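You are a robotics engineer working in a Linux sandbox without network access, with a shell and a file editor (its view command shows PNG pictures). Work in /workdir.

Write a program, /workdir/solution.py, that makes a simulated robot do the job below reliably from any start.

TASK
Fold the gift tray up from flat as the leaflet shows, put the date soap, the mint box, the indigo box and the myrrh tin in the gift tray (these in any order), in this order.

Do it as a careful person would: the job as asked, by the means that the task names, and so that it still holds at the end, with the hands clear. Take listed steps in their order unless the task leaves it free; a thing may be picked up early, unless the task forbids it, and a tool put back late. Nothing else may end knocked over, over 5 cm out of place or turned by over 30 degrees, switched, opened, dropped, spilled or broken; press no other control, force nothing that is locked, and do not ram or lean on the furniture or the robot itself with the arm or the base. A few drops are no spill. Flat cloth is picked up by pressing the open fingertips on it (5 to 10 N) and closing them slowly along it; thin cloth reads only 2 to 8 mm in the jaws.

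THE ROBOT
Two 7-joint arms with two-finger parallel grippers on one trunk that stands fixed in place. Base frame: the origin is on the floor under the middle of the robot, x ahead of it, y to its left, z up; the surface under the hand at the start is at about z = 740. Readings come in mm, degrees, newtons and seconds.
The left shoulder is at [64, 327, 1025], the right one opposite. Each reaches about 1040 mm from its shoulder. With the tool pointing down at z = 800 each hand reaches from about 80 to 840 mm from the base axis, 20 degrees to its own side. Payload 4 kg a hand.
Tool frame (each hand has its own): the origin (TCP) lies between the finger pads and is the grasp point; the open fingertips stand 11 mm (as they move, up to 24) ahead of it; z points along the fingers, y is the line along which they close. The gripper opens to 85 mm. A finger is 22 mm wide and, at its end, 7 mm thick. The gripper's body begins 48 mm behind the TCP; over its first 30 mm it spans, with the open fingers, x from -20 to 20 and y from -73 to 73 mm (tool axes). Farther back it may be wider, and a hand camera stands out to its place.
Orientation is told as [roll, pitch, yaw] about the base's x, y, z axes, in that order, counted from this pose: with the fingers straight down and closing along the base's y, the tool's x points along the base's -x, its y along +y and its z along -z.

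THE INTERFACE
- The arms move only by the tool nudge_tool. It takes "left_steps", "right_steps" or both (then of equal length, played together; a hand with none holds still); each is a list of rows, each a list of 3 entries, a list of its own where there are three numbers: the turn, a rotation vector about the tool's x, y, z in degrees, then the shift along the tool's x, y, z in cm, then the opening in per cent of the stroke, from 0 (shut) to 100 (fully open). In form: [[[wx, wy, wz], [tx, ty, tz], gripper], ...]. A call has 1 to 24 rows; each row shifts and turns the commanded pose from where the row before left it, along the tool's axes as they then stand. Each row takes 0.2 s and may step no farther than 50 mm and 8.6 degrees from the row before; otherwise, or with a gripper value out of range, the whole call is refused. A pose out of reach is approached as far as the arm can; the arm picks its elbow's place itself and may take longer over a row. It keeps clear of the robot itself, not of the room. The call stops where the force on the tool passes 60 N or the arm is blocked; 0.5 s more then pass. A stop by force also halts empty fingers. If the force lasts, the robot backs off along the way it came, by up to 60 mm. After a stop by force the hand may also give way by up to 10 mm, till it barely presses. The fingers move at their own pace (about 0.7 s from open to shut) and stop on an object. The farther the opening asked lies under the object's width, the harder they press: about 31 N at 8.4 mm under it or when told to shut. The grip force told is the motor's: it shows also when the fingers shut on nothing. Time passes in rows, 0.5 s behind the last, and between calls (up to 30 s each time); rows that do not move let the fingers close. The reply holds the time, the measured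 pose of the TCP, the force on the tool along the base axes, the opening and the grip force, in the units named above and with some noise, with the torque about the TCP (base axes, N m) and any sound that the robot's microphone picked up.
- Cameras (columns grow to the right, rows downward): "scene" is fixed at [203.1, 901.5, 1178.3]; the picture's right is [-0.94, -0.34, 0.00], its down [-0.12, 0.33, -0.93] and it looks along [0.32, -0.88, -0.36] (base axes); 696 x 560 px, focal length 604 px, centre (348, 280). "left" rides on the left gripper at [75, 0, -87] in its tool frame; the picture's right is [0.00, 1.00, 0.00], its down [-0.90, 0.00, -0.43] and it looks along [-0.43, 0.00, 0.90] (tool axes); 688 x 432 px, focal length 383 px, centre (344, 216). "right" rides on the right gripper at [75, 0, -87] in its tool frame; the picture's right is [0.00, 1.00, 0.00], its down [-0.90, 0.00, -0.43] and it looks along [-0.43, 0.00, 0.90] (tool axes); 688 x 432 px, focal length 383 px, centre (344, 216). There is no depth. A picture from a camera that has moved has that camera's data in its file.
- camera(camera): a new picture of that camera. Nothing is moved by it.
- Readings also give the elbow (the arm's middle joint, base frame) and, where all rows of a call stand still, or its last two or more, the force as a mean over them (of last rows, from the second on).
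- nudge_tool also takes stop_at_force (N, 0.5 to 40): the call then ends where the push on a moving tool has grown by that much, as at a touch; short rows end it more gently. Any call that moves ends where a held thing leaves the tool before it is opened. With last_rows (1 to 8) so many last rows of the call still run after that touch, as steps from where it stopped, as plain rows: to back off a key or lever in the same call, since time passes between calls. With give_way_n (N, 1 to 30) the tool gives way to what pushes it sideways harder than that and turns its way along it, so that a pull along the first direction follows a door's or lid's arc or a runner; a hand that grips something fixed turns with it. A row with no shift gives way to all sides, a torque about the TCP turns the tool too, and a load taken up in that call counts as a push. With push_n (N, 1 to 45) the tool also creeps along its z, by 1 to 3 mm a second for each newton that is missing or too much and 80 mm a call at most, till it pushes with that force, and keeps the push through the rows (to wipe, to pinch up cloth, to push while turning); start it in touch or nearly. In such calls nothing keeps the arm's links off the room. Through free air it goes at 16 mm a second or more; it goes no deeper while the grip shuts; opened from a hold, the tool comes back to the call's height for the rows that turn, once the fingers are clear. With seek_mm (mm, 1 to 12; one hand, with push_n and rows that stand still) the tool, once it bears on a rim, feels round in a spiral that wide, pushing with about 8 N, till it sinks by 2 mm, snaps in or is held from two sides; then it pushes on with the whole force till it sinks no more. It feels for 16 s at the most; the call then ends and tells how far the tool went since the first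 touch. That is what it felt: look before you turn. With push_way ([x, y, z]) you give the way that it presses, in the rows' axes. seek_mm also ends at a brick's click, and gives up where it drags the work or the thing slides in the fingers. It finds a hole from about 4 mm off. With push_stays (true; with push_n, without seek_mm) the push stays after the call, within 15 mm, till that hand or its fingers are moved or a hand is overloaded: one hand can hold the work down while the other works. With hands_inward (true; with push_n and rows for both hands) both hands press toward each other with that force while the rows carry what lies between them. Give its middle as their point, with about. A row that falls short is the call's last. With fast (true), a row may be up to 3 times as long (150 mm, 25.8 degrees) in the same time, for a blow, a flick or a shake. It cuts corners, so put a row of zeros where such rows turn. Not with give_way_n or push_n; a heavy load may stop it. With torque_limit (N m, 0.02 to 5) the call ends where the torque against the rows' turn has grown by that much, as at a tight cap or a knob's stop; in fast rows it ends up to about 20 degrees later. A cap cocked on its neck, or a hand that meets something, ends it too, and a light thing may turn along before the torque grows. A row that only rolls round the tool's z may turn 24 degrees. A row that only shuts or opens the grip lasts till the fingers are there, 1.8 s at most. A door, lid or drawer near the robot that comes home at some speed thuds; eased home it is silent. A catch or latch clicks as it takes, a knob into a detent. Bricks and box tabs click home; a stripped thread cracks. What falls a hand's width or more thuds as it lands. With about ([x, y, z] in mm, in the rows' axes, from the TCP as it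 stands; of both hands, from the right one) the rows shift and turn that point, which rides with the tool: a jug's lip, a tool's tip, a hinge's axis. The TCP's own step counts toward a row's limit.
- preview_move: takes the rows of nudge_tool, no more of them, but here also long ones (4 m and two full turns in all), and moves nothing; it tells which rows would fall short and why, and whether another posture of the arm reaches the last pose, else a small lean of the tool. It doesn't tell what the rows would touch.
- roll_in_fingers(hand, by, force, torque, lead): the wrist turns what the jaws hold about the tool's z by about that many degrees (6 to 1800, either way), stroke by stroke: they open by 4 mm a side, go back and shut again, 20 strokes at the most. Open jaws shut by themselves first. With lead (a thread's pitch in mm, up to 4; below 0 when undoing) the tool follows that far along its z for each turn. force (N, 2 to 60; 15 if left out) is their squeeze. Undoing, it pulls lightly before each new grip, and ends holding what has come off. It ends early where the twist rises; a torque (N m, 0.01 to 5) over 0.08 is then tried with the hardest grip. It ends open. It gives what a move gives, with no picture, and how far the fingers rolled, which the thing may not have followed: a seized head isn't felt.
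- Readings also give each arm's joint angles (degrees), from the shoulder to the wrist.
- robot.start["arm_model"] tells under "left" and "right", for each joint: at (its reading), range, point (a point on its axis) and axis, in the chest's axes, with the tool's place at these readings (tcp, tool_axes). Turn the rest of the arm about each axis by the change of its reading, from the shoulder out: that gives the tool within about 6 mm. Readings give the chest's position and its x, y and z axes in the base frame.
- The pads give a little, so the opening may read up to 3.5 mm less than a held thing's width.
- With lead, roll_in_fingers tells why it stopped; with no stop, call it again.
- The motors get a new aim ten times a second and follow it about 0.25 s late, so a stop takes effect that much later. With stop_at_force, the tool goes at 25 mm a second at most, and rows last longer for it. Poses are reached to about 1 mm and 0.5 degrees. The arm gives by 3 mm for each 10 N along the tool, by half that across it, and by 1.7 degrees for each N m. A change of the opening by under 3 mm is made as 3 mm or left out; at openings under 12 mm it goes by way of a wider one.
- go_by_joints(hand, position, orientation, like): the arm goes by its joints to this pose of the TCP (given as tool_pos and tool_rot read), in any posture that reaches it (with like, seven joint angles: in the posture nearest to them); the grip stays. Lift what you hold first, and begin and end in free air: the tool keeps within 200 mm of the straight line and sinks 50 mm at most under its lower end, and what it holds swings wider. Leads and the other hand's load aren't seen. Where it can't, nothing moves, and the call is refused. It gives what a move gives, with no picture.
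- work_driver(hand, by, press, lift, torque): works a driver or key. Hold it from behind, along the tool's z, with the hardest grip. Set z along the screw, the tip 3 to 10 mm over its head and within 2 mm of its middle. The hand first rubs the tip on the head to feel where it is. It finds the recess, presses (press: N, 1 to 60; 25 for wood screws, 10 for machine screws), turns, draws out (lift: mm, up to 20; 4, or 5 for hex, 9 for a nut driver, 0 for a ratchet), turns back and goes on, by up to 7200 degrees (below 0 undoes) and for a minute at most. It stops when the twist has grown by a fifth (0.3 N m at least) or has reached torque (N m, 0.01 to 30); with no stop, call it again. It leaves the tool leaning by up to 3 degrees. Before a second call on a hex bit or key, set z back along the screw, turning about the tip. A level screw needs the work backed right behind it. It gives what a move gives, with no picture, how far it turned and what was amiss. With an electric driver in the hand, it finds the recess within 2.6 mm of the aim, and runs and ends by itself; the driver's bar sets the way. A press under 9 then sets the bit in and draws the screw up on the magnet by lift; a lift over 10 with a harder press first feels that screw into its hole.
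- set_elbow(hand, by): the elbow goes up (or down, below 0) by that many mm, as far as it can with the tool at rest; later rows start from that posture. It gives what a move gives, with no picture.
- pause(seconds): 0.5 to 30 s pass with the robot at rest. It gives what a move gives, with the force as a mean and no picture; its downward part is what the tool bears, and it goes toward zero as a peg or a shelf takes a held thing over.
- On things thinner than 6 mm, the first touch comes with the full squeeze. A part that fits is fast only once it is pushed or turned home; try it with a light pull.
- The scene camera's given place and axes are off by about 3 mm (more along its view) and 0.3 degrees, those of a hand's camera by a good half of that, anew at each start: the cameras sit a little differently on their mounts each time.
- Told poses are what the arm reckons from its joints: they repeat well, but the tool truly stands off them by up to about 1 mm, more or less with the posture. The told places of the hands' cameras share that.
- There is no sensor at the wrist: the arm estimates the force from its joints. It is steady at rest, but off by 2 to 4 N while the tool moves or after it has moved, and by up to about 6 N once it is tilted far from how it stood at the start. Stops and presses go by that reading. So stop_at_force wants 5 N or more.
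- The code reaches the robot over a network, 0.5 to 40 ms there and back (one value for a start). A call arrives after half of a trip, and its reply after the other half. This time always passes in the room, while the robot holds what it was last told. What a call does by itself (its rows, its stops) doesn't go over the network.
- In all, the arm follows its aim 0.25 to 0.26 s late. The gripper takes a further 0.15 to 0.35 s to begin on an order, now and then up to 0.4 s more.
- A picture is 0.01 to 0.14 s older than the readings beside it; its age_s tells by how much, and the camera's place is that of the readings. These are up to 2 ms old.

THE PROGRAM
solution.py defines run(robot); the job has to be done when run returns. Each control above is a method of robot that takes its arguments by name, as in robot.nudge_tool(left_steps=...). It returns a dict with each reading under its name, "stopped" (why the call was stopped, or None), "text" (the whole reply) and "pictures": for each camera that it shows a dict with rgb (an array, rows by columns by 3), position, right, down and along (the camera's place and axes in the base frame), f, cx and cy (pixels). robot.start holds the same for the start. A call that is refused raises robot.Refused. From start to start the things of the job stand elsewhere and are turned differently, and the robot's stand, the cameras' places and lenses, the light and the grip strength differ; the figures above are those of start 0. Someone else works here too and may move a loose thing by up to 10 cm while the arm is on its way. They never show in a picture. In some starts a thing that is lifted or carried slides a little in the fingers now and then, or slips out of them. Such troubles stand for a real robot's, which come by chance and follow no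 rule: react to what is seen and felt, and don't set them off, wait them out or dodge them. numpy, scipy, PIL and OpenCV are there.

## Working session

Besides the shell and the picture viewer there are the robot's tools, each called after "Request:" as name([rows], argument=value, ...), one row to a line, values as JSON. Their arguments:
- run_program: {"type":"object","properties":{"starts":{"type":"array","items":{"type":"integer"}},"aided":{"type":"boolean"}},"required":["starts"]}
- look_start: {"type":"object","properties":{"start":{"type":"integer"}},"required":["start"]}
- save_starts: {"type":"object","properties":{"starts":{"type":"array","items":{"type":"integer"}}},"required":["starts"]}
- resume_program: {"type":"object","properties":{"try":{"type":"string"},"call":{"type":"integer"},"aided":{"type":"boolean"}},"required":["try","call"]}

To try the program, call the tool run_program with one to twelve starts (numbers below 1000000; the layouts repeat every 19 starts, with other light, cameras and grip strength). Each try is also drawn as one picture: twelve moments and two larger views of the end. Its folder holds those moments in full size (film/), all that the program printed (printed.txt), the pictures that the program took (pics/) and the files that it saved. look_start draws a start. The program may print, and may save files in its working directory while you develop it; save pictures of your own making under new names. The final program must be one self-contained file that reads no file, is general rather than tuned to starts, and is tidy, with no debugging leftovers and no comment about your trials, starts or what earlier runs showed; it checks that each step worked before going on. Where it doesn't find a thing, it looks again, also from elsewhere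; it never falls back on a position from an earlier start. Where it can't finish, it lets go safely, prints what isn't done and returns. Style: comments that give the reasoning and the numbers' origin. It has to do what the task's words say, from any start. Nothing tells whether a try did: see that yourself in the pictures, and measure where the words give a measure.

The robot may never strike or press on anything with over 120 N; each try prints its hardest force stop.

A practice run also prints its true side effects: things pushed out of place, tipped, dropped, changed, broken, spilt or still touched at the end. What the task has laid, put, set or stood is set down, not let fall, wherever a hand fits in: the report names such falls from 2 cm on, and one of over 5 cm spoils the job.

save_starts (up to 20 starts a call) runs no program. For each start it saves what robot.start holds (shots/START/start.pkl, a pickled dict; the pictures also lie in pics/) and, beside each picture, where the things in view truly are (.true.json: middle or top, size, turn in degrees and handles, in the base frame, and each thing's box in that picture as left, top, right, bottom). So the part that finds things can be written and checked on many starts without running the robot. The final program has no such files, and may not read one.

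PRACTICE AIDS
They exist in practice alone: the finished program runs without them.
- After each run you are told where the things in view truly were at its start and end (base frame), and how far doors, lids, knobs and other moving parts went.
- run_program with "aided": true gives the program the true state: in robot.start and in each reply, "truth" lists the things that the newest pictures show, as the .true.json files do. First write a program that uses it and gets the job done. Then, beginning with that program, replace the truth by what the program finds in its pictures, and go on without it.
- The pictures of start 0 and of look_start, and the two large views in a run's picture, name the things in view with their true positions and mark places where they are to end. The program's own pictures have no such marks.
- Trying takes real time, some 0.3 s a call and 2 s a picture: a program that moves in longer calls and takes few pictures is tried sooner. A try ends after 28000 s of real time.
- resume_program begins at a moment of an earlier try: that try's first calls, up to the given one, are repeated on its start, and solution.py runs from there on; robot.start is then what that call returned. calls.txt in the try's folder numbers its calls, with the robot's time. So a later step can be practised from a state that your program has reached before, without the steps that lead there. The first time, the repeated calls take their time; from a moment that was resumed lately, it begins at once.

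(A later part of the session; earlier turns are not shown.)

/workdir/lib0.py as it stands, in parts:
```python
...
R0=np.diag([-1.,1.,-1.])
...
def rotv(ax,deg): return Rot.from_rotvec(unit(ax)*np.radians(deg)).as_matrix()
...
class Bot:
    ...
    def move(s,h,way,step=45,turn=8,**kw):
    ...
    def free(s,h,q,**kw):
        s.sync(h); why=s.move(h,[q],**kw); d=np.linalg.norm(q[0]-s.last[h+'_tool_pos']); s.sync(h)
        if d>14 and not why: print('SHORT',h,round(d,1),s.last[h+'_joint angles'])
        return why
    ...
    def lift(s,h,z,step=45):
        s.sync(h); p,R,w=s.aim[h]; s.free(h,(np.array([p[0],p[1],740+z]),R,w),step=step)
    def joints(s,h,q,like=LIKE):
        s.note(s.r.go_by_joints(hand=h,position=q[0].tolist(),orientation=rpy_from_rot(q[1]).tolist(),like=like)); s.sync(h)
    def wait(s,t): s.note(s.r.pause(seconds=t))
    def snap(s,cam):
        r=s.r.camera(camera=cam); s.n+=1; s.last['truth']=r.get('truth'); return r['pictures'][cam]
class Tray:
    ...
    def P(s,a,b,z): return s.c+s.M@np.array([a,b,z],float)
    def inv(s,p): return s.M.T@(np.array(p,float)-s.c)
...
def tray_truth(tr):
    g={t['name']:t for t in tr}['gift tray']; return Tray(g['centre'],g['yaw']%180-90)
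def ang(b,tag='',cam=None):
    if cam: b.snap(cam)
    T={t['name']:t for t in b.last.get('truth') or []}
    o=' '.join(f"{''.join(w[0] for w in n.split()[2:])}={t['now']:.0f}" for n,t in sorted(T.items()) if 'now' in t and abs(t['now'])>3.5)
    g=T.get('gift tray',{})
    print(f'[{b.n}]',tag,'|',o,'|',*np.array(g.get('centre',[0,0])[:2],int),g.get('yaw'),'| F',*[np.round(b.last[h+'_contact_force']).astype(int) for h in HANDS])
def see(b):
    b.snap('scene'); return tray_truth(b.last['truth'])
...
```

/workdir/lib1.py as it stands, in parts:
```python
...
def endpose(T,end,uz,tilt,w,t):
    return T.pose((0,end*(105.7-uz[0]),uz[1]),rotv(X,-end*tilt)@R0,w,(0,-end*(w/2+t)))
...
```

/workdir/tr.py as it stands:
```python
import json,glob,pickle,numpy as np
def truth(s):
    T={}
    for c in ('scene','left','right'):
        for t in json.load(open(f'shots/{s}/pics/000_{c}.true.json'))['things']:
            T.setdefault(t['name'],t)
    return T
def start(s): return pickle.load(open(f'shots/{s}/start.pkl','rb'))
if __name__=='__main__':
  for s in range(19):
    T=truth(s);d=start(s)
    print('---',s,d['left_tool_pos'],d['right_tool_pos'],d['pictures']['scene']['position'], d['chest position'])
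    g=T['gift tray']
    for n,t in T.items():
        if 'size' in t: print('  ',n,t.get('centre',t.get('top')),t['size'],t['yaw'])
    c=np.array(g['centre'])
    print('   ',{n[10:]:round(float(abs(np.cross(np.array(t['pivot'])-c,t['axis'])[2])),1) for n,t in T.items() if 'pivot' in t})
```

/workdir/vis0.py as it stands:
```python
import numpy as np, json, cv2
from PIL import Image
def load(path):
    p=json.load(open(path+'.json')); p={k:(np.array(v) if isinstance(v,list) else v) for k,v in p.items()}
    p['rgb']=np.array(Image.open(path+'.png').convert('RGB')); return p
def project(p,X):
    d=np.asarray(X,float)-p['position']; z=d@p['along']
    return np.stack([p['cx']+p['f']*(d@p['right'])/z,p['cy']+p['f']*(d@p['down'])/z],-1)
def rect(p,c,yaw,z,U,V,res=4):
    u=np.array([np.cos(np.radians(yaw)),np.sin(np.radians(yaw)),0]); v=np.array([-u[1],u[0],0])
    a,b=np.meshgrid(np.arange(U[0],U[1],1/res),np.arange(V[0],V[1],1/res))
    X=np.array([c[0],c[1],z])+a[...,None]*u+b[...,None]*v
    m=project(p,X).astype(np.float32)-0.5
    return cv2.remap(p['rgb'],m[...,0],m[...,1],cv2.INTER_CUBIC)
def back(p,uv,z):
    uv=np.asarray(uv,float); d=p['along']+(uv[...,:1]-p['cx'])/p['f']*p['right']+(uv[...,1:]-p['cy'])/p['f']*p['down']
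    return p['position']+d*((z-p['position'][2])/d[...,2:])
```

View /tmp/a.png

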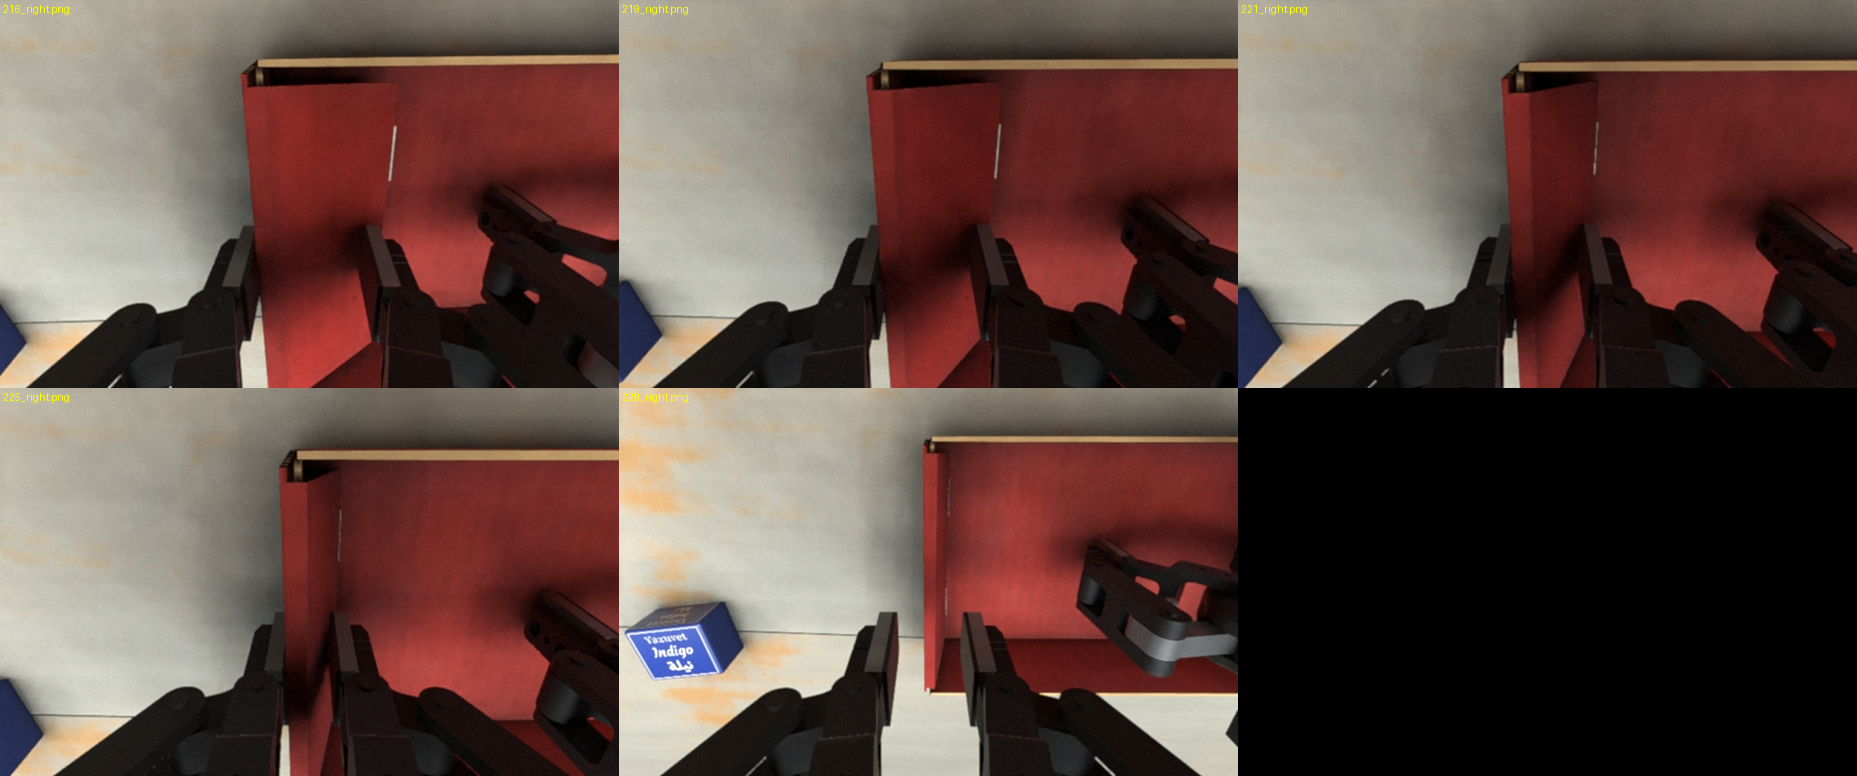

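Request:
resume_program(try="030_start0", call=191, aided=true)

```text
start 0: the program ran to its end; ended at 352 s after 13 calls; force stops 0; side effects: none; picture: runs/031_start0/film.png
truly, at the start (base frame, mm): gift tray middle [586.0, 111.0, 741.0], turned -82.0 degrees; date soap middle [629.0, 391.0, 757.0], turned 117.0 degrees; gift tray inside top [590.0, 111.0, 742.0], turned -82.0 degrees; mint box middle [400.0, 361.0, 762.0], turned -174.0 degrees; indigo box middle [532.0, -167.0, 755.0], turned 102.0 degrees; myrrh tin middle [519.0, -281.0, 756.0], turned -143.0 degrees; gift tray right front ear middle [515.0, -33.0, 741.0], turned to 0.0 degrees (shut 90.0, open 0.0); gift tray right inner wall middle [612.0, -76.0, 741.0], turned to 0.0 degrees (shut 90.0, open 0.0); gift tray right wall top middle [608.0, -48.0, 741.0], turned to 0.0 degrees (shut 90.0, open 0.0); gift tray right outer wall middle [604.0, -20.0, 741.0], turned to 0.0 degrees (shut 90.0, open 0.0); gift tray left front ear middle [478.0, 230.0, 741.0], turned to 0.0 degrees (shut 90.0, open 0.0); gift tray left inner wall middle [560.0, 297.0, 741.0], turned to 0.0 degrees (shut 90.0, open 0.0); gift tray left wall top middle [564.0, 270.0, 741.0], turned to 0.0 degrees (shut 90.0, open 0.0); gift tray right back ear middle [694.0, -8.0, 741.0], turned to 0.0 degrees (shut 90.0, open 0.0); gift tray left outer wall middle [568.0, 241.0, 741.0], turned to 0.0 degrees (shut 90.0, open 0.0); gift tray front wall middle [495.0, 98.0, 741.0], turned to 0.0 degrees (shut 90.0, open 0.0)
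truly, at the end (base frame, mm): gift tray middle [451.0, 92.0, 741.0], turned -85.0 degrees; date soap middle [629.0, 391.0, 757.0], turned 117.0 degrees; gift tray inside top [455.0, 92.0, 742.0], turned -85.0 degrees; mint box middle [400.0, 361.0, 762.0], turned -174.0 degrees; indigo box middle [532.0, -167.0, 755.0], turned 102.0 degrees; myrrh tin middle [519.0, -281.0, 756.0], turned -143.0 degrees; gift tray right wall top middle [460.0, -11.0, 793.0], turned to 80.5 degrees (shut 90.0, open 0.0); gift tray right inner wall middle [460.0, -8.0, 768.0], turned to 98.6 degrees (shut 90.0, open 0.0); gift tray right outer wall middle [460.0, -13.0, 767.0], turned to 89.5 degrees (shut 90.0, open 0.0); gift tray right front ear middle [421.0, -14.0, 767.0], turned to 89.5 degrees (shut 90.0, open 0.0); gift tray right back ear middle [498.0, -8.0, 767.0], turned to 89.5 degrees (shut 90.0, open 0.0); gift tray left front ear middle [403.0, 194.0, 767.0], turned to 86.1 degrees (shut 90.0, open 0.0); gift tray left back ear middle [480.0, 202.0, 767.0], turned to 84.0 degrees (shut 90.0, open 0.0); gift tray front wall middle [383.0, 86.0, 767.0], turned to 86.2 degrees (shut 90.0, open 0.0); gift tray back wall middle [518.0, 98.0, 767.0], turned to 86.1 degrees (shut 90.0, open 0.0); gift tray left outer wall middle [439.0, 224.0, 741.0], turned to 0.2 degrees (shut 90.0, open 0.0)
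truly, parts that move: gift tray right front ear turns from 90 (shut) to 0 (open) degrees: 0 at the start, 0 to 89.6 on the way, 89.5 at the end; gift tray right inner wall turns from 90 (shut) to 0 (open) degrees: 0 at the start, 0 to 105.7 on the way, 98.6 at the end; gift tray right wall top turns from 90 (shut) to 0 (open) degrees: 0 at the start, 0 to 100.9 on the way, 80.5 at the end; gift tray right outer wall turns from 90 (shut) to 0 (open) degrees: 0 at the start, 0 to 89.7 on the way, 89.5 at the end; gift tray left front ear turns from 90 (shut) to 0 (open) degrees: 0 at the start, 0 to 86.1 on the way, 86.1 at the end; gift tray left inner wall turns from 90 (shut) to 0 (open) degrees: 0 at the start, 0 to 0 on the way, -0 at the end; gift tray left wall top turns from 90 (shut) to 0 (open) degrees: 0 at the start, 0 to 0 on the way, -0 at the end; gift tray right back ear turns from 90 (shut) to 0 (open) degrees: 0 at the start, 0 to 91.6 on the way, 89.5 at the end
[192] start | bw=86 fw=86 lbe=84 lfe=86 rbe=90 rfe=90 riw=94 row=89 rwt=78 | 451 93 -85.0 | F [-4  2 25] [0 0 1]
[193] w 18 18.0 0.1 | bw=86 fw=86 lbe=84 lfe=86 rbe=90 rfe=90 riw=94 row=89 rwt=78 | 451 93 -85.0 | F [-4  2 26] [0 0 2]

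[194] w 14 14.7 2.2 | bw=86 fw=86 lbe=84 lfe=86 rbe=90 rfe=90 riw=94 row=89 rwt=78 | 451 93 -85.0 | F [-4  2 26] [ 0  4 -1]

[195] w 11 11.7 3.5 | bw=86 fw=86 lbe=84 lfe=86 rbe=90 rfe=90 riw=99 row=89 rwt=75 | 451 93 -85.0 | F [-4  2 25] [0 5 0]

[196] w 8 8.4 2.9 | bw=86 fw=86 lbe=84 lfe=86 rbe=90 rfe=90 riw=106 row=90 rwt=73 | 451 92 -85.0 | F [-4  2 25] [0 5 0]
bow: [350.9, -211.0, 1304.0]
right joints allow a turn about the tool's z of: [360.0, -80.0]
chest position: [-0.4, -0.0, 1024.8]
chest axes: [[1.0, 0.0, 0.0005], [0.0, 1.0, 0.0], [-0.0005, 0.0, 1.0]]
[198] shut 6.3 | bw=86 fw=86 lbe=84 lfe=86 rfe=90 riw=106 row=90 rwt=75 | 451 92 -85.0 | F [-3  2 25] [0 4 2]
{'stopped': None, 'time_s': 342.1, 'chest position': [-0.4, -0.0, 1024.8], 'chest axes': [[1.0, 0.0, 0.0005], [0.0, 1.0, 0.0], [-0.0005, 0.0, 1.0]]}
[199] open | bw=86 fw=86 lbe=84 lfe=86 rfe=90 riw=99 row=90 rwt=80 | 451 92 -85.0 | F [-3  2 25] [ 1 -1  2]
[201] off | bw=86 fw=86 lbe=84 lfe=86 rfe=90 riw=99 row=90 rwt=80 | 451 92 -85.0 | F [-3  2 24] [ 1 -2  0]
[204] end | bw=86 fw=86 lbe=84 lfe=86 rbe=90 rfe=90 riw=99 row=90 rwt=80 | 451 92 -85.0 | F [ 0  1 -1] [ 0 -1  1]
```

```bash
cd /workdir; cat > exp.py <<'EOF'
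N0=204
def run(robot):
    b=Bot(robot); T=see(b); ang(b,'start'); h='right'; end=-1
    f=lambda z: endpose(T,end,(2.5,z),0,0,0)
    b.free(h,f(75)); b.free(h,f(62)); b.move(h,[f(50)],step=3,stop_at_force=6); ang(b,'touch',h); print(T.inv(b.last[h+'_tool_pos'])-[0,0,24.2])
    for F in (10,20,30,40):
        b.move(h,[b.aim[h]]*5,push_n=F); ang(b,f'push {F}'); print({k:v for k,v in b.last.items() if not k.startswith(('left','right','truth','pictures','text','chest'))})
    print(b.last['text'])
    b.lift(h,120); ang(b,'off',h); b.wait(5); ang(b,'end','scene')
EOF
cat lib0.py lib1.py exp.py > solution.py
```

```text
(no output)
```

Request:
resume_program(try="031_start0", call=204, aided=true)

```text
start 0: the program ran to its end; ended at 368 s after 13 calls; force stops 0; side effects: none; picture: runs/032_start0/film.png
truly, at the start (base frame, mm): gift tray middle [586.0, 111.0, 741.0], turned -82.0 degrees; date soap middle [629.0, 391.0, 757.0], turned 117.0 degrees; gift tray inside top [590.0, 111.0, 742.0], turned -82.0 degrees; mint box middle [400.0, 361.0, 762.0], turned -174.0 degrees; indigo box middle [532.0, -167.0, 755.0], turned 102.0 degrees; myrrh tin middle [519.0, -281.0, 756.0], turned -143.0 degrees; gift tray right front ear middle [515.0, -33.0, 741.0], turned to 0.0 degrees (shut 90.0, open 0.0); gift tray right inner wall middle [612.0, -76.0, 741.0], turned to 0.0 degrees (shut 90.0, open 0.0); gift tray right wall top middle [608.0, -48.0, 741.0], turned to 0.0 degrees (shut 90.0, open 0.0); gift tray right outer wall middle [604.0, -20.0, 741.0], turned to 0.0 degrees (shut 90.0, open 0.0); gift tray left front ear middle [478.0, 230.0, 741.0], turned to 0.0 degrees (shut 90.0, open 0.0); gift tray left inner wall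 middle [560.0, 297.0, 741.0], turned to 0.0 degrees (shut 90.0, open 0.0); gift tray left wall top middle [564.0, 270.0, 741.0], turned to 0.0 degrees (shut 90.0, open 0.0); gift tray right back ear middle [694.0, -8.0, 741.0], turned to 0.0 degrees (shut 90.0, open 0.0); gift tray left outer wall middle [568.0, 241.0, 741.0], turned to 0.0 degrees (shut 90.0, open 0.0); gift tray front wall middle [495.0, 98.0, 741.0], turned to 0.0 degrees (shut 90.0, open 0.0)
truly, at the end (base frame, mm): gift tray middle [451.0, 93.0, 741.0], turned -85.0 degrees; date soap middle [629.0, 391.0, 757.0], turned 117.0 degrees; gift tray inside top [455.0, 93.0, 742.0], turned -85.0 degrees; mint box middle [400.0, 361.0, 762.0], turned -174.0 degrees; indigo box middle [532.0, -167.0, 755.0], turned 102.0 degrees; myrrh tin middle [519.0, -281.0, 756.0], turned -143.0 degrees; gift tray right wall top middle [460.0, -11.0, 793.0], turned to 94.5 degrees (shut 90.0, open 0.0); gift tray right outer wall middle [460.0, -13.0, 767.0], turned to 89.5 degrees (shut 90.0, open 0.0); gift tray right inner wall middle [459.0, -8.0, 767.0], turned to 84.7 degrees (shut 90.0, open 0.0); gift tray right back ear middle [497.0, -7.0, 767.0], turned to 89.6 degrees (shut 90.0, open 0.0); gift tray right front ear middle [422.0, -14.0, 767.0], turned to 89.6 degrees (shut 90.0, open 0.0); gift tray left front ear middle [404.0, 195.0, 767.0], turned to 86.0 degrees (shut 90.0, open 0.0); gift tray left back ear middle [480.0, 202.0, 767.0], turned to 83.9 degrees (shut 90.0, open 0.0); gift tray front wall middle [384.0, 87.0, 767.0], turned to 87.2 degrees (shut 90.0, open 0.0); gift tray back wall middle [518.0, 99.0, 767.0], turned to 87.1 degrees (shut 90.0, open 0.0); gift tray left outer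 wall middle [439.0, 224.0, 741.0], turned to 0.2 degrees (shut 90.0, open 0.0)
truly, parts that move: gift tray right front ear turns from 90 (shut) to 0 (open) degrees: 0 at the start, 0 to 90.2 on the way, 89.6 at the end; gift tray right inner wall turns from 90 (shut) to 0 (open) degrees: 0 at the start, 0 to 105.7 on the way, 84.7 at the end; gift tray right wall top turns from 90 (shut) to 0 (open) degrees: 0 at the start, 0 to 95.7 on the way, 94.5 at the end; gift tray right outer wall turns from 90 (shut) to 0 (open) degrees: 0 at the start, 0 to 90.6 on the way, 89.5 at the end; gift tray left front ear turns from 90 (shut) to 0 (open) degrees: 0 at the start, 0 to 86.1 on the way, 86 at the end; gift tray left inner wall turns from 90 (shut) to 0 (open) degrees: 0 at the start, 0 to 0 on the way, -0 at the end; gift tray left wall top turns from 90 (shut) to 0 (open) degrees: 0 at the start, 0 to 0 on the way, -0 at the end; gift tray right back ear turns from 90 (shut) to 0 (open) degrees: 0 at the start, 0 to 90.2 on the way, 89.6 at the end
[205] start | bw=86 fw=86 lbe=84 lfe=86 rbe=90 rfe=90 riw=99 row=90 rwt=80 | 451 92 -85.0 | F [ 0  1 -1] [ 0 -1  1]
   TEXT ['heard: click, click']
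[209] touch | bw=87 fw=87 lbe=84 lfe=86 rbe=90 rfe=90 riw=90 row=90 rwt=89 | 451 92 -85.0 | F [ 0  1 -1] [ 0 -2  4]
[   0.1 -103.3   54. ]
[210] push 10 | bw=87 fw=87 lbe=84 lfe=86 rbe=90 rfe=90 riw=90 row=90 rwt=89 | 451 92 -85.0 | F [ 0  1 -1] [-2 -1 11]
{'stopped': None, 'time_s': 357.1}
[211] push 20 | bw=87 fw=87 lbe=84 lfe=86 rbe=90 rfe=90 riw=90 row=90 rwt=89 | 451 92 -85.0 | F [ 0  1 -1] [-4 -4 20]
{'stopped': None, 'time_s': 358.6}
[212] push 30 | bw=87 fw=87 lbe=84 lfe=86 rbe=90 rfe=90 riw=87 row=91 rwt=93 | 451 92 -85.0 | F [ 0  1 -1] [-6 -6 30]
{'stopped': None, 'time_s': 360.1}
[213] push 40 | bw=87 fw=87 lbe=84 lfe=86 rbe=90 rfe=90 riw=85 row=91 rwt=96 | 451 92 -85.0 | F [ 0  1 -1] [-8 -8 40]
{'stopped': None, 'time_s': 361.6}
time_s: 361.6
left_tool_pos: [445.3, 139.3, 879.0]
left_tool_rot: [-0.1, -0.1, 4.8]
left_contact_force: [0.2, 0.7, -1.2]
left_mean force: [0.15, 0.78, -1.25]
left_ft_torque: [-0.22, 0.11, -0.15]
left_opening: 85.2
left_grip_force: 0.0
left_joint angles: [-3.4, 35.5, -44.6, 103.0, 30.2, 54.0, 121.0]
left_elbow: [300.0, 352.1, 1370.0]
right_tool_pos: [460.0, -9.5, 817.3]
right_tool_rot: [-0.1, -0.4, 5.1]
right_contact_force: [-8.5, -8.3, 39.7]
right_mean force: [-8.24, -8.02, 38.21]
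right_ft_torque: [-0.01, 0.44, -0.06]
right_opening: 0.0
right_grip_force: 20.9
right_joint angles: [22.3, 45.4, -27.7, 90.0, 25.7, 50.8, 125.7]
right_elbow: [338.0, -223.0, 1322.2]
right joints allow a turn about the tool's z of: [360.0, -80.0]
chest position: [-0.9, -0.2, 1024.9]
chest axes: [[1.0, 0.0, 0.0008], [0.0, 1.0, 0.0002], [-0.0008, -0.0002, 1.0]]
SHORT right 20.6 [21.4, 43.5, -29.0, 89.0, 24.7, 53.8, 126.6]
[215] off | bw=87 fw=87 lbe=84 lfe=86 rbe=90 rfe=90 riw=85 row=90 rwt=94 | 451 93 -85.0 | F [ 0  1 -1] [0 0 0]
[217] end | bw=87 fw=87 lbe=84 lfe=86 rbe=90 rfe=90 riw=85 row=90 rwt=94 | 451 93 -85.0 | F [ 0  0 -1] [0 0 0]
```

```bash
cd /workdir; python - <<'EOF'
import tr, numpy as np
for s in range(19):
    T=tr.truth(s)
    if s==0: print(type(T), list(T)[:30] if isinstance(T,dict) else T[:2])
    print(s,[(n.replace('gift tray','').strip()[:9],t.get('size')) for n,t in sorted(T.items()) if n in('gift tray','date soap','mint box','indigo box','myrrh tin','gift tray front wall','gift tray left inner wall')])
EOF
cat /tmp/top.py; python - <<'EOF'
from PIL import Image
ims=[Image.open(f'/workdir/shots/{s}/pics/000_scene.png') for s in (11,14,10,17,3,16)]
M=Image.new('RGB',(696*3,560*2))
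for k,i in enumerate(ims): M.paste(i,((k%3)*696,(k//3)*560))
M.save('/tmp/a.png')
EOF
```

```text
<class 'dict'> ['gift tray', 'date soap', 'gift tray inside', 'mint box', 'indigo box', 'myrrh tin', 'gift tray right front ear', 'gift tray right inner wall', 'gift tray right wall top', 'gift tray right outer wall', 'gift tray left front ear', 'gift tray left inner wall', 'gift tray left wall top', 'gift tray right back ear', 'gift tray left outer wall', 'gift tray front wall']
0 [('date soap', [55.0, 50.0, 34.0]), ('', [211.0, 132.0, 2.0]), ('front wal', None), ('left inne', None), ('indigo bo', [50.0, 40.0, 30.0]), ('mint box', [52.0, 42.0, 44.0]), ('myrrh tin', [50.0, 50.0, 32.0])]
1 [('date soap', [55.0, 50.0, 34.0]), ('', [211.0, 132.0, 2.0]), ('left inne', None), ('indigo bo', [50.0, 40.0, 30.0]), ('mint box', [52.0, 42.0, 44.0]), ('myrrh tin', [50.0, 50.0, 32.0])]
2 [('date soap', [55.0, 50.0, 34.0]), ('', [211.0, 132.0, 2.0]), ('left inne', None), ('indigo bo', [50.0, 40.0, 30.0]), ('mint box', [52.0, 42.0, 44.0]), ('myrrh tin', [50.0, 50.0, 32.0])]
3 [('date soap', [55.0, 50.0, 34.0]), ('', [211.0, 132.0, 2.0]), ('front wal', None), ('indigo bo', [50.0, 40.0, 30.0]), ('mint box', [52.0, 42.0, 44.0]), ('myrrh tin', [50.0, 50.0, 32.0])]
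4 [('date soap', [55.0, 50.0, 34.0]), ('', [211.0, 132.0, 2.0]), ('left inne', None), ('indigo bo', [50.0, 40.0, 30.0]), ('mint box', [52.0, 42.0, 44.0]), ('myrrh tin', [50.0, 50.0, 32.0])]
5 [('date soap', [55.0, 50.0, 34.0]), ('', [211.0, 132.0, 2.0]), ('front wal', None), ('left inne', None), ('indigo bo', [50.0, 40.0, 30.0]), ('mint box', [52.0, 42.0, 44.0]), ('myrrh tin', [50.0, 50.0, 32.0])]
6 [('date soap', [55.0, 50.0, 34.0]), ('', [211.0, 132.0, 2.0]), ('left inne', None), ('indigo bo', [50.0, 40.0, 30.0]), ('mint box', [52.0, 42.0, 44.0]), ('myrrh tin', [50.0, 50.0, 32.0])]
7 [('date soap', [55.0, 50.0, 34.0]), ('', [211.0, 132.0, 2.0]), ('front wal', None), ('left inne', None), ('indigo bo', [50.0, 40.0, 30.0]), ('mint box', [52.0, 42.0, 44.0]), ('myrrh tin', [50.0, 50.0, 32.0])]
8 [('date soap', [55.0, 50.0, 34.0]), ('', [211.0, 132.0, 2.0]), ('front wal', None), ('left inne', None), ('indigo bo', [50.0, 40.0, 30.0]), ('mint box', [52.0, 42.0, 44.0]), ('myrrh tin', [50.0, 50.0, 32.0])]
9 [('date soap', [55.0, 50.0, 34.0]), ('', [211.0, 132.0, 2.0]), ('front wal', None), ('left inne', None), ('indigo bo', [50.0, 40.0, 30.0]), ('mint box', [52.0, 42.0, 44.0]), ('myrrh tin', [50.0, 50.0, 32.0])]
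10 [('date soap', [55.0, 50.0, 34.0]), ('', [211.0, 132.0, 2.0]), ('left inne', None), ('indigo bo', [50.0, 40.0, 30.0]), ('mint box', [52.0, 42.0, 44.0]), ('myrrh tin', [50.0, 50.0, 32.0])]
11 [('date soap', [55.0, 50.0, 34.0]), ('', [211.0, 132.0, 2.0]), ('indigo bo', [50.0, 40.0, 30.0]), ('mint box', [52.0, 42.0, 44.0]), ('myrrh tin', [50.0, 50.0, 32.0])]
12 [('date soap', [55.0, 50.0, 34.0]), ('', [211.0, 132.0, 2.0]), ('left inne', None), ('indigo bo', [50.0, 40.0, 30.0]), ('mint box', [52.0, 42.0, 44.0]), ('myrrh tin', [50.0, 50.0, 32.0])]
13 [('date soap', [55.0, 50.0, 34.0]), ('', [211.0, 132.0, 2.0]), ('front wal', None), ('left inne', None), ('indigo bo', [50.0, 40.0, 30.0]), ('mint box', [52.0, 42.0, 44.0]), ('myrrh tin', [50.0, 50.0, 32.0])]
14 [('date soap', [55.0, 50.0, 34.0]), ('', [211.0, 132.0, 2.0]), ('front wal', None), ('indigo bo', [50.0, 40.0, 30.0]), ('mint box', [52.0, 42.0, 44.0]), ('myrrh tin', [50.0, 50.0, 32.0])]
15 [('date soap', [55.0, 50.0, 34.0]), ('', [211.0, 132.0, 2.0]), ('left inne', None), ('indigo bo', [50.0, 40.0, 30.0]), ('mint box', [52.0, 42.0, 44.0]), ('myrrh tin', [50.0, 50.0, 32.0])]
16 [('date soap', [55.0, 50.0, 34.0]), ('', [211.0, 132.0, 2.0]), ('front wal', None), ('left inne', None), ('indigo bo', [50.0, 40.0, 30.0]), ('mint box', [52.0, 42.0, 44.0]), ('myrrh tin', [50.0, 50.0, 32.0])]
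17 [('date soap', [55.0, 50.0, 34.0]), ('', [211.0, 132.0, 2.0]), ('left inne', None), ('indigo bo', [50.0, 40.0, 30.0]), ('mint box', [52.0, 42.0, 44.0]), ('myrrh tin', [50.0, 50.0, 32.0])]
18 [('date soap', [55.0, 50.0, 34.0]), ('', [211.0, 132.0, 2.0]), ('front wal', None), ('left inne', None), ('indigo bo', [50.0, 40.0, 30.0]), ('mint box', [52.0, 42.0, 44.0]), ('myrrh tin', [50.0, 50.0, 32.0])]
import sys; sys.path.insert(0,'/workdir')
from vis0 import *; from tr import *
tiles=[]
for s in range(19):
    d=start(s); acc=np.zeros((375,250,3)); w=np.zeros((375,250,1))
    for c,wt in (('scene',0.02),('left',1),('right',1)):
        p=d['pictures'][c]
        x,y=np.meshgrid(np.arange(0,1000,4.),np.arange(-750,750,4.))
        X=np.stack([x,-y,np.full_like(x,740)],-1); m=project(p,X).astype(np.float32)
        im=cv2.remap(p['rgb'],m[...,0],m[...,1],cv2.INTER_LINEAR); h,ww=p['rgb'].shape[:2]
        ok=(m[...,0]>0)&(m[...,0]<ww-1)&(m[...,1]>0)&(m[...,1]<(h-1 if c=='scene' else 265))&((X-p['position'])@p['along']>0)
        acc+=im*ok[...,None]*wt; w+=ok[...,None]*wt
    t=np.ascontiguousarray((acc/np.maximum(w,1e-6)).astype(np.uint8))
    for x in (200,300,400): t[::6,x//4]=(0,255,255)
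    t[187,::6]=(0,255,255); cv2.putText(t,str(s),(5,20),0,.7,(255,255,0),2); tiles.append(t)
tiles+= [tiles[0]*0]*2
Image.fromarray(np.vstack([np.hstack(tiles[i*7:i*7+7]) for i in range(3)])).save('/tmp/a.png')
```

View /tmp/a.png

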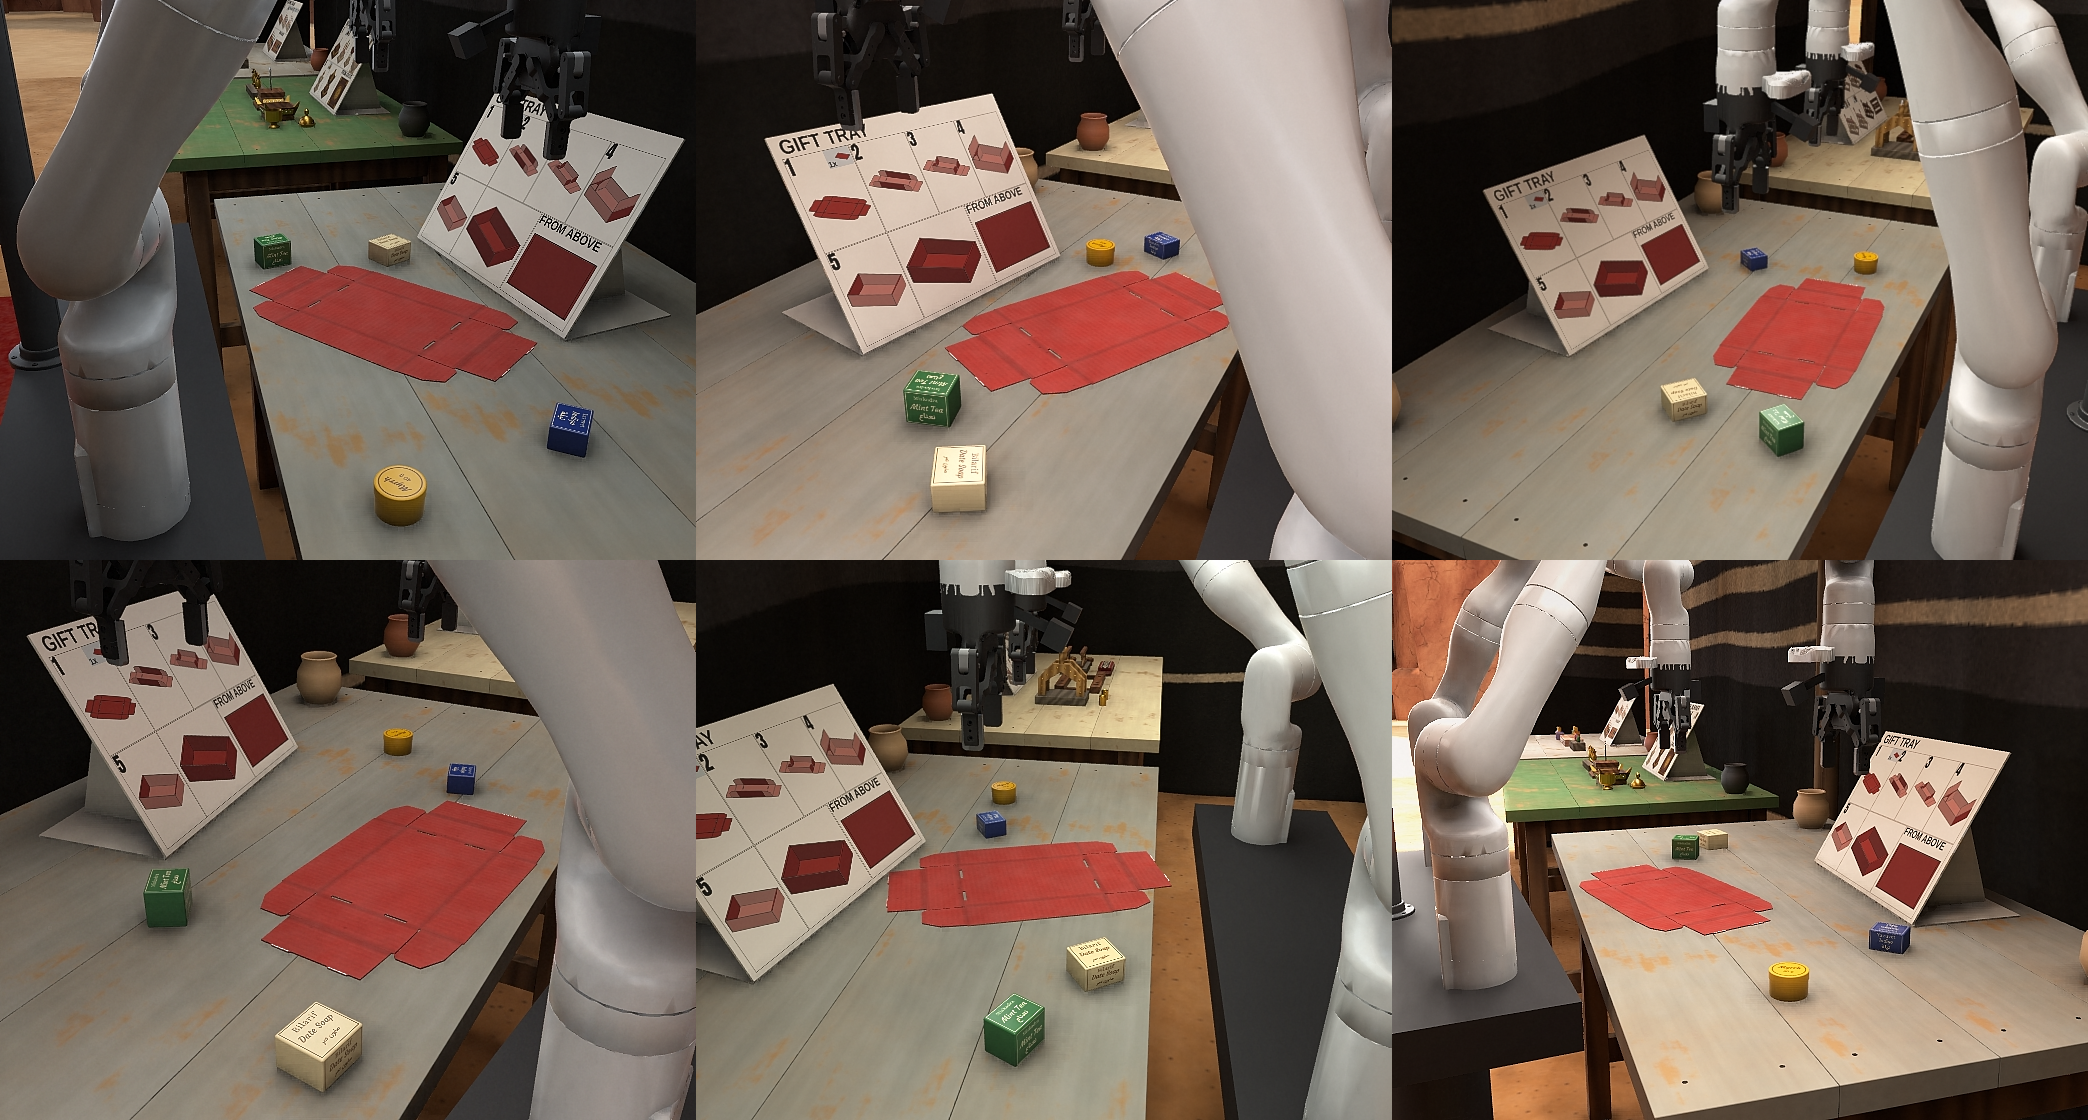

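```bash
cd /workdir; python /tmp/top.py; python - <<'EOF'
import tr, numpy as np
for s in range(19):
    T=tr.truth(s); g=T['gift tray']
    print(s,g['centre'][:2],round(g['yaw']%180-90),[(n[:4],T[n]['centre'][:2],round(T[n].get('yaw',0))) for n in('date soap','mint box','indigo box','myrrh tin')], np.round(tr.start(s)['pictures']['scene']['position']))
EOF
```

```text
0 [586.0, 111.0] 8 [('date', [629.0, 391.0], 117), ('mint', [400.0, 361.0], -174), ('indi', [532.0, -167.0], 102), ('myrr', [519.0, -281.0], -143)] [ 203.  902. 1178.]
1 [373.0, 31.0] 12 [('date', [495.0, 301.0], 108), ('mint', [299.0, 323.0], 166), ('indi', [648.0, -259.0], 151), ('myrr', [354.0, -259.0], 127)] [  86. -800. 1122.]
2 [436.0, -44.0] 12 [('date', [612.0, 182.0], -16), ('mint', [420.0, 326.0], -138), ('indi', [607.0, -305.0], -81), ('myrr', [362.0, -323.0], 36)] [ 236.  857. 1141.]
3 [436.0, -101.0] -71 [('date', [313.0, 128.0], -146), ('mint', [386.0, 263.0], -117), ('indi', [533.0, -268.0], -57), ('myrr', [542.0, -422.0], -140)] [ 276.  795. 1234.]
4 [563.0, -37.0] 9 [('date', [416.0, 307.0], -32), ('mint', [627.0, 281.0], -55), ('indi', [722.0, -357.0], -104), ('myrr', [749.0, -255.0], 64)] [ 134.  748. 1060.]
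5 [439.0, -63.0] -10 [('date', [385.0, 323.0], -172), ('mint', [479.0, 262.0], 107), ('indi', [631.0, -201.0], -6), ('myrr', [529.0, -480.0], 58)] [  210. -1340.  1100.]
6 [562.0, -154.0] -10 [('date', [679.0, 201.0], 60), ('mint', [645.0, 119.0], 132), ('indi', [383.0, -508.0], 126), ('myrr', [643.0, -554.0], 68)] [  105. -1310.  1235.]
7 [585.0, -18.0] -28 [('date', [482.0, 251.0], 158), ('mint', [658.0, 224.0], 104), ('indi', [684.0, -411.0], 62), ('myrr', [784.0, -265.0], -113)] [ 118. -735. 1231.]
8 [519.0, -63.0] -26 [('date', [401.0, 200.0], -48), ('mint', [515.0, 238.0], -16), ('indi', [598.0, -353.0], -132), ('myrr', [747.0, -254.0], -82)] [ 166. -785. 1138.]
9 [572.0, 94.0] 5 [('date', [578.0, 492.0], 111), ('mint', [380.0, 494.0], 22), ('indi', [730.0, -66.0], -158), ('myrr', [557.0, -197.0], -151)] [  94.  927. 1232.]
10 [428.0, -67.0] 5 [('date', [495.0, 238.0], 50), ('mint', [334.0, 251.0], -35), ('indi', [630.0, -288.0], 143), ('myrr', [413.0, -368.0], -63)] [1.000e+00 1.058e+03 1.384e+03]
11 [407.0, -12.0] 36 [('date', [484.0, 187.0], 24), ('mint', [287.0, 224.0], -169), ('indi', [508.0, -349.0], -129), ('myrr', [296.0, -398.0], 124)] [ 103. -906. 1224.]
12 [427.0, -37.0] 4 [('date', [363.0, 244.0], 7), ('mint', [527.0, 226.0], 10), ('indi', [521.0, -366.0], 8), ('myrr', [672.0, -286.0], -109)] [ 165. -804. 1204.]
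13 [478.0, 60.0] 44 [('date', [461.0, 331.0], -23), ('mint', [630.0, 154.0], -109), ('indi', [640.0, -190.0], -86), ('myrr', [610.0, -304.0], -128)] [ 610. -829. 1107.]
14 [389.0, -177.0] -30 [('date', [389.0, 197.0], 119), ('mint', [482.0, 103.0], 14), ('indi', [378.0, -464.0], 152), ('myrr', [464.0, -384.0], -18)] [ 103.  618. 1204.]
15 [559.0, -31.0] -2 [('date', [620.0, 257.0], -129), ('mint', [424.0, 388.0], -97), ('indi', [515.0, -325.0], 132), ('myrr', [651.0, -351.0], -28)] [  62. 1163. 1372.]
16 [404.0, -79.0] 10 [('date', [609.0, 241.0], 96), ('mint', [521.0, 173.0], -29), ('indi', [605.0, -453.0], 131), ('myrr', [401.0, -538.0], -32)] [-1.000e+00 -1.314e+03  1.128e+03]
17 [382.0, 42.0] 2 [('date', [279.0, 362.0], -91), ('mint', [549.0, 277.0], -51), ('indi', [458.0, -225.0], 114), ('myrr', [621.0, -304.0], 82)] [ -20.  745. 1192.]
18 [598.0, 83.0] -5 [('date', [439.0, 107.0], -42), ('mint', [626.0, 362.0], 174), ('indi', [548.0, -230.0], -54), ('myrr', [664.0, -205.0], -44)] [ 609. -756. 1037.]
```

View /tmp/a.png

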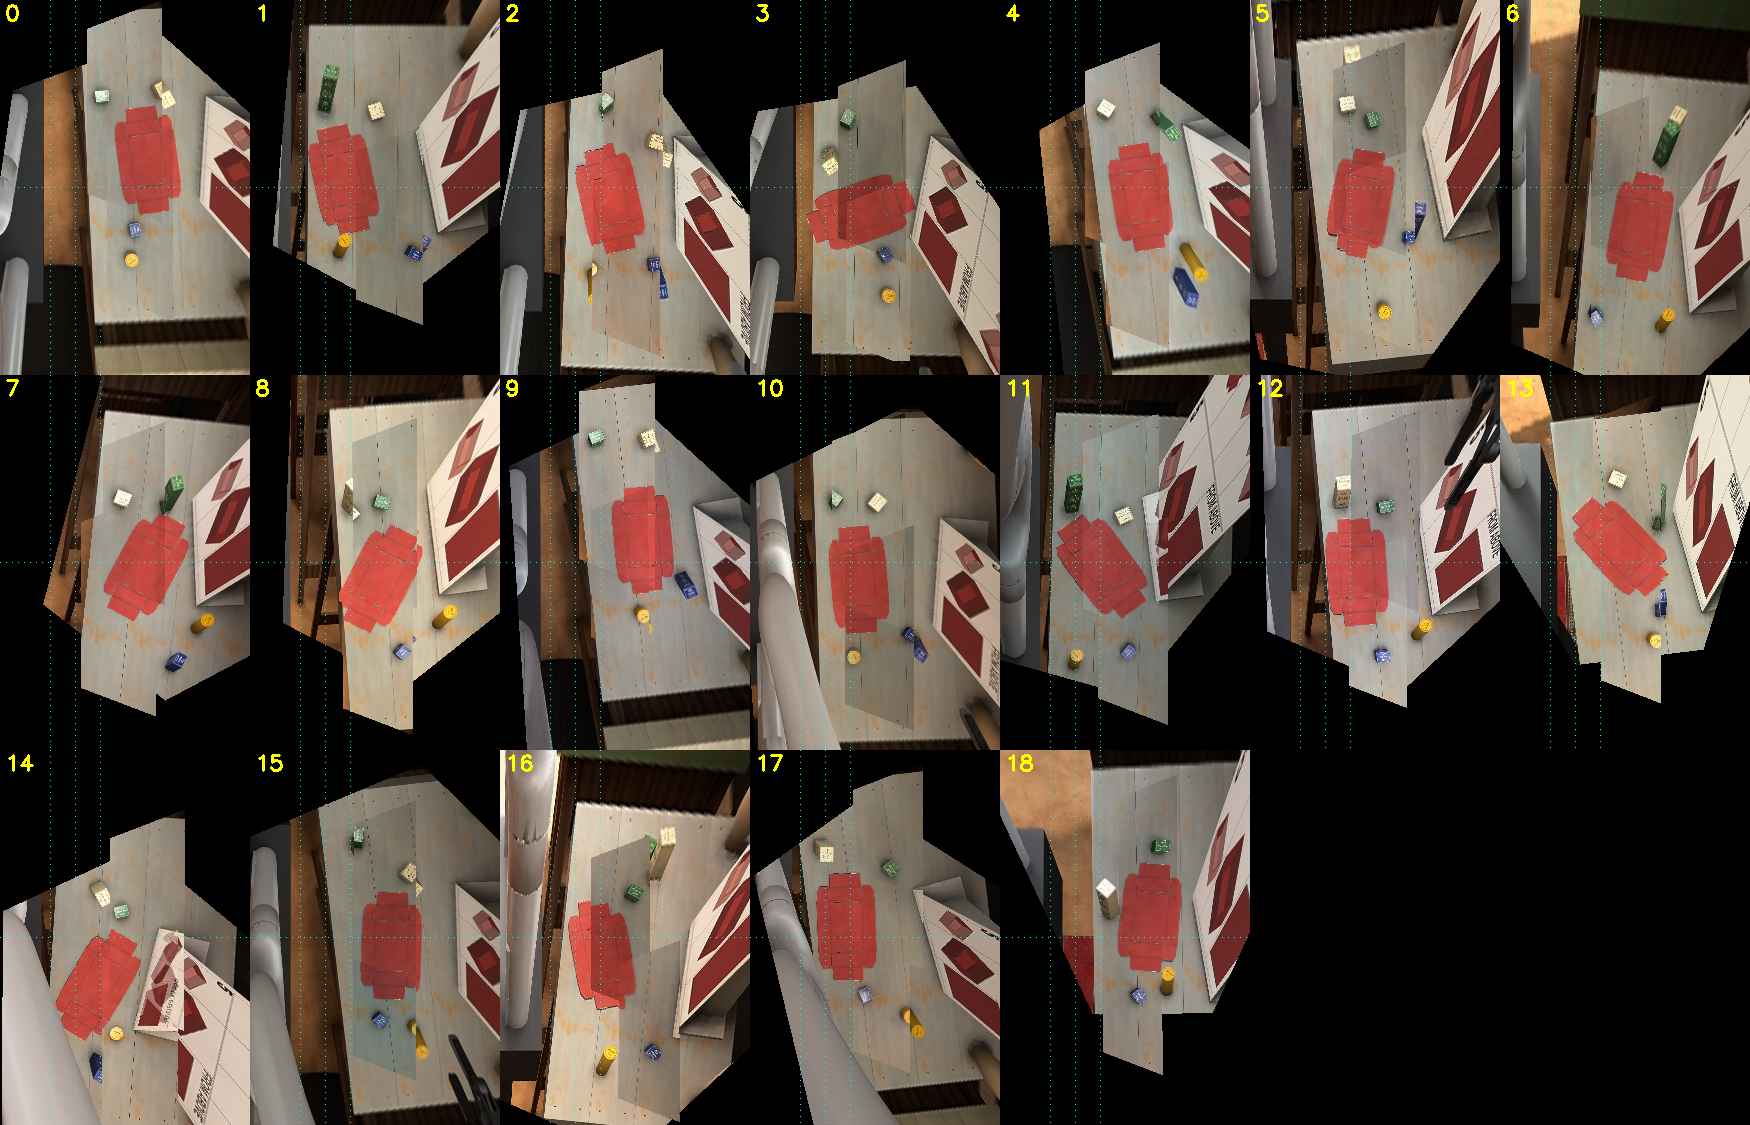

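```bash
cd /workdir; cat >> lib1.py <<'EOF'
CAM=np.array([75.,0,-87])
def eye(at,pitch,yaw=0,w=85):
    R=rotv(Z,yaw)@rotv(Y,pitch)@R0
    return (np.array(at,float)-R@CAM,R,w)
EOF
cat > exp.py <<'EOF'
def run(robot):
    b=Bot(robot); T=tray_truth(robot.start['truth'])
    for h,s in (('left',1),('right',-1)):
        q=eye((330,s*230,1260),16); b.free(h,q); j=b.last[h+'_joint angles']
        b.joints(h,q); print(h,j,b.last[h+'_joint angles'],b.last[h+'_elbow'])
    b.snap('scene')
    for h,s in (('left',1),('right',-1)):
        b.snap(h)
        b.free(h,eye((450,s*260,1260),0)); b.snap(h); b.free(h,eye((330,s*330,1260),16))
    for h,s in (('left',1),('right',-1)):
        b.free(h,eye(T.P(0,0,340),16)); b.snap(h); print(b.last[h+'_joint angles'])
        if s<0: b.free(h,eye((260,-40,1000),16)); b.snap(h); print(b.last[h+'_joint angles']); b.free(h,eye((150,-40,1000),0)); b.snap(h); print(b.last[h+'_joint angles'])
        b.free(h,eye((330,s*330,1260),16))
EOF
cat lib0.py lib1.py exp.py > solution.py
```

```text
(no output)
```

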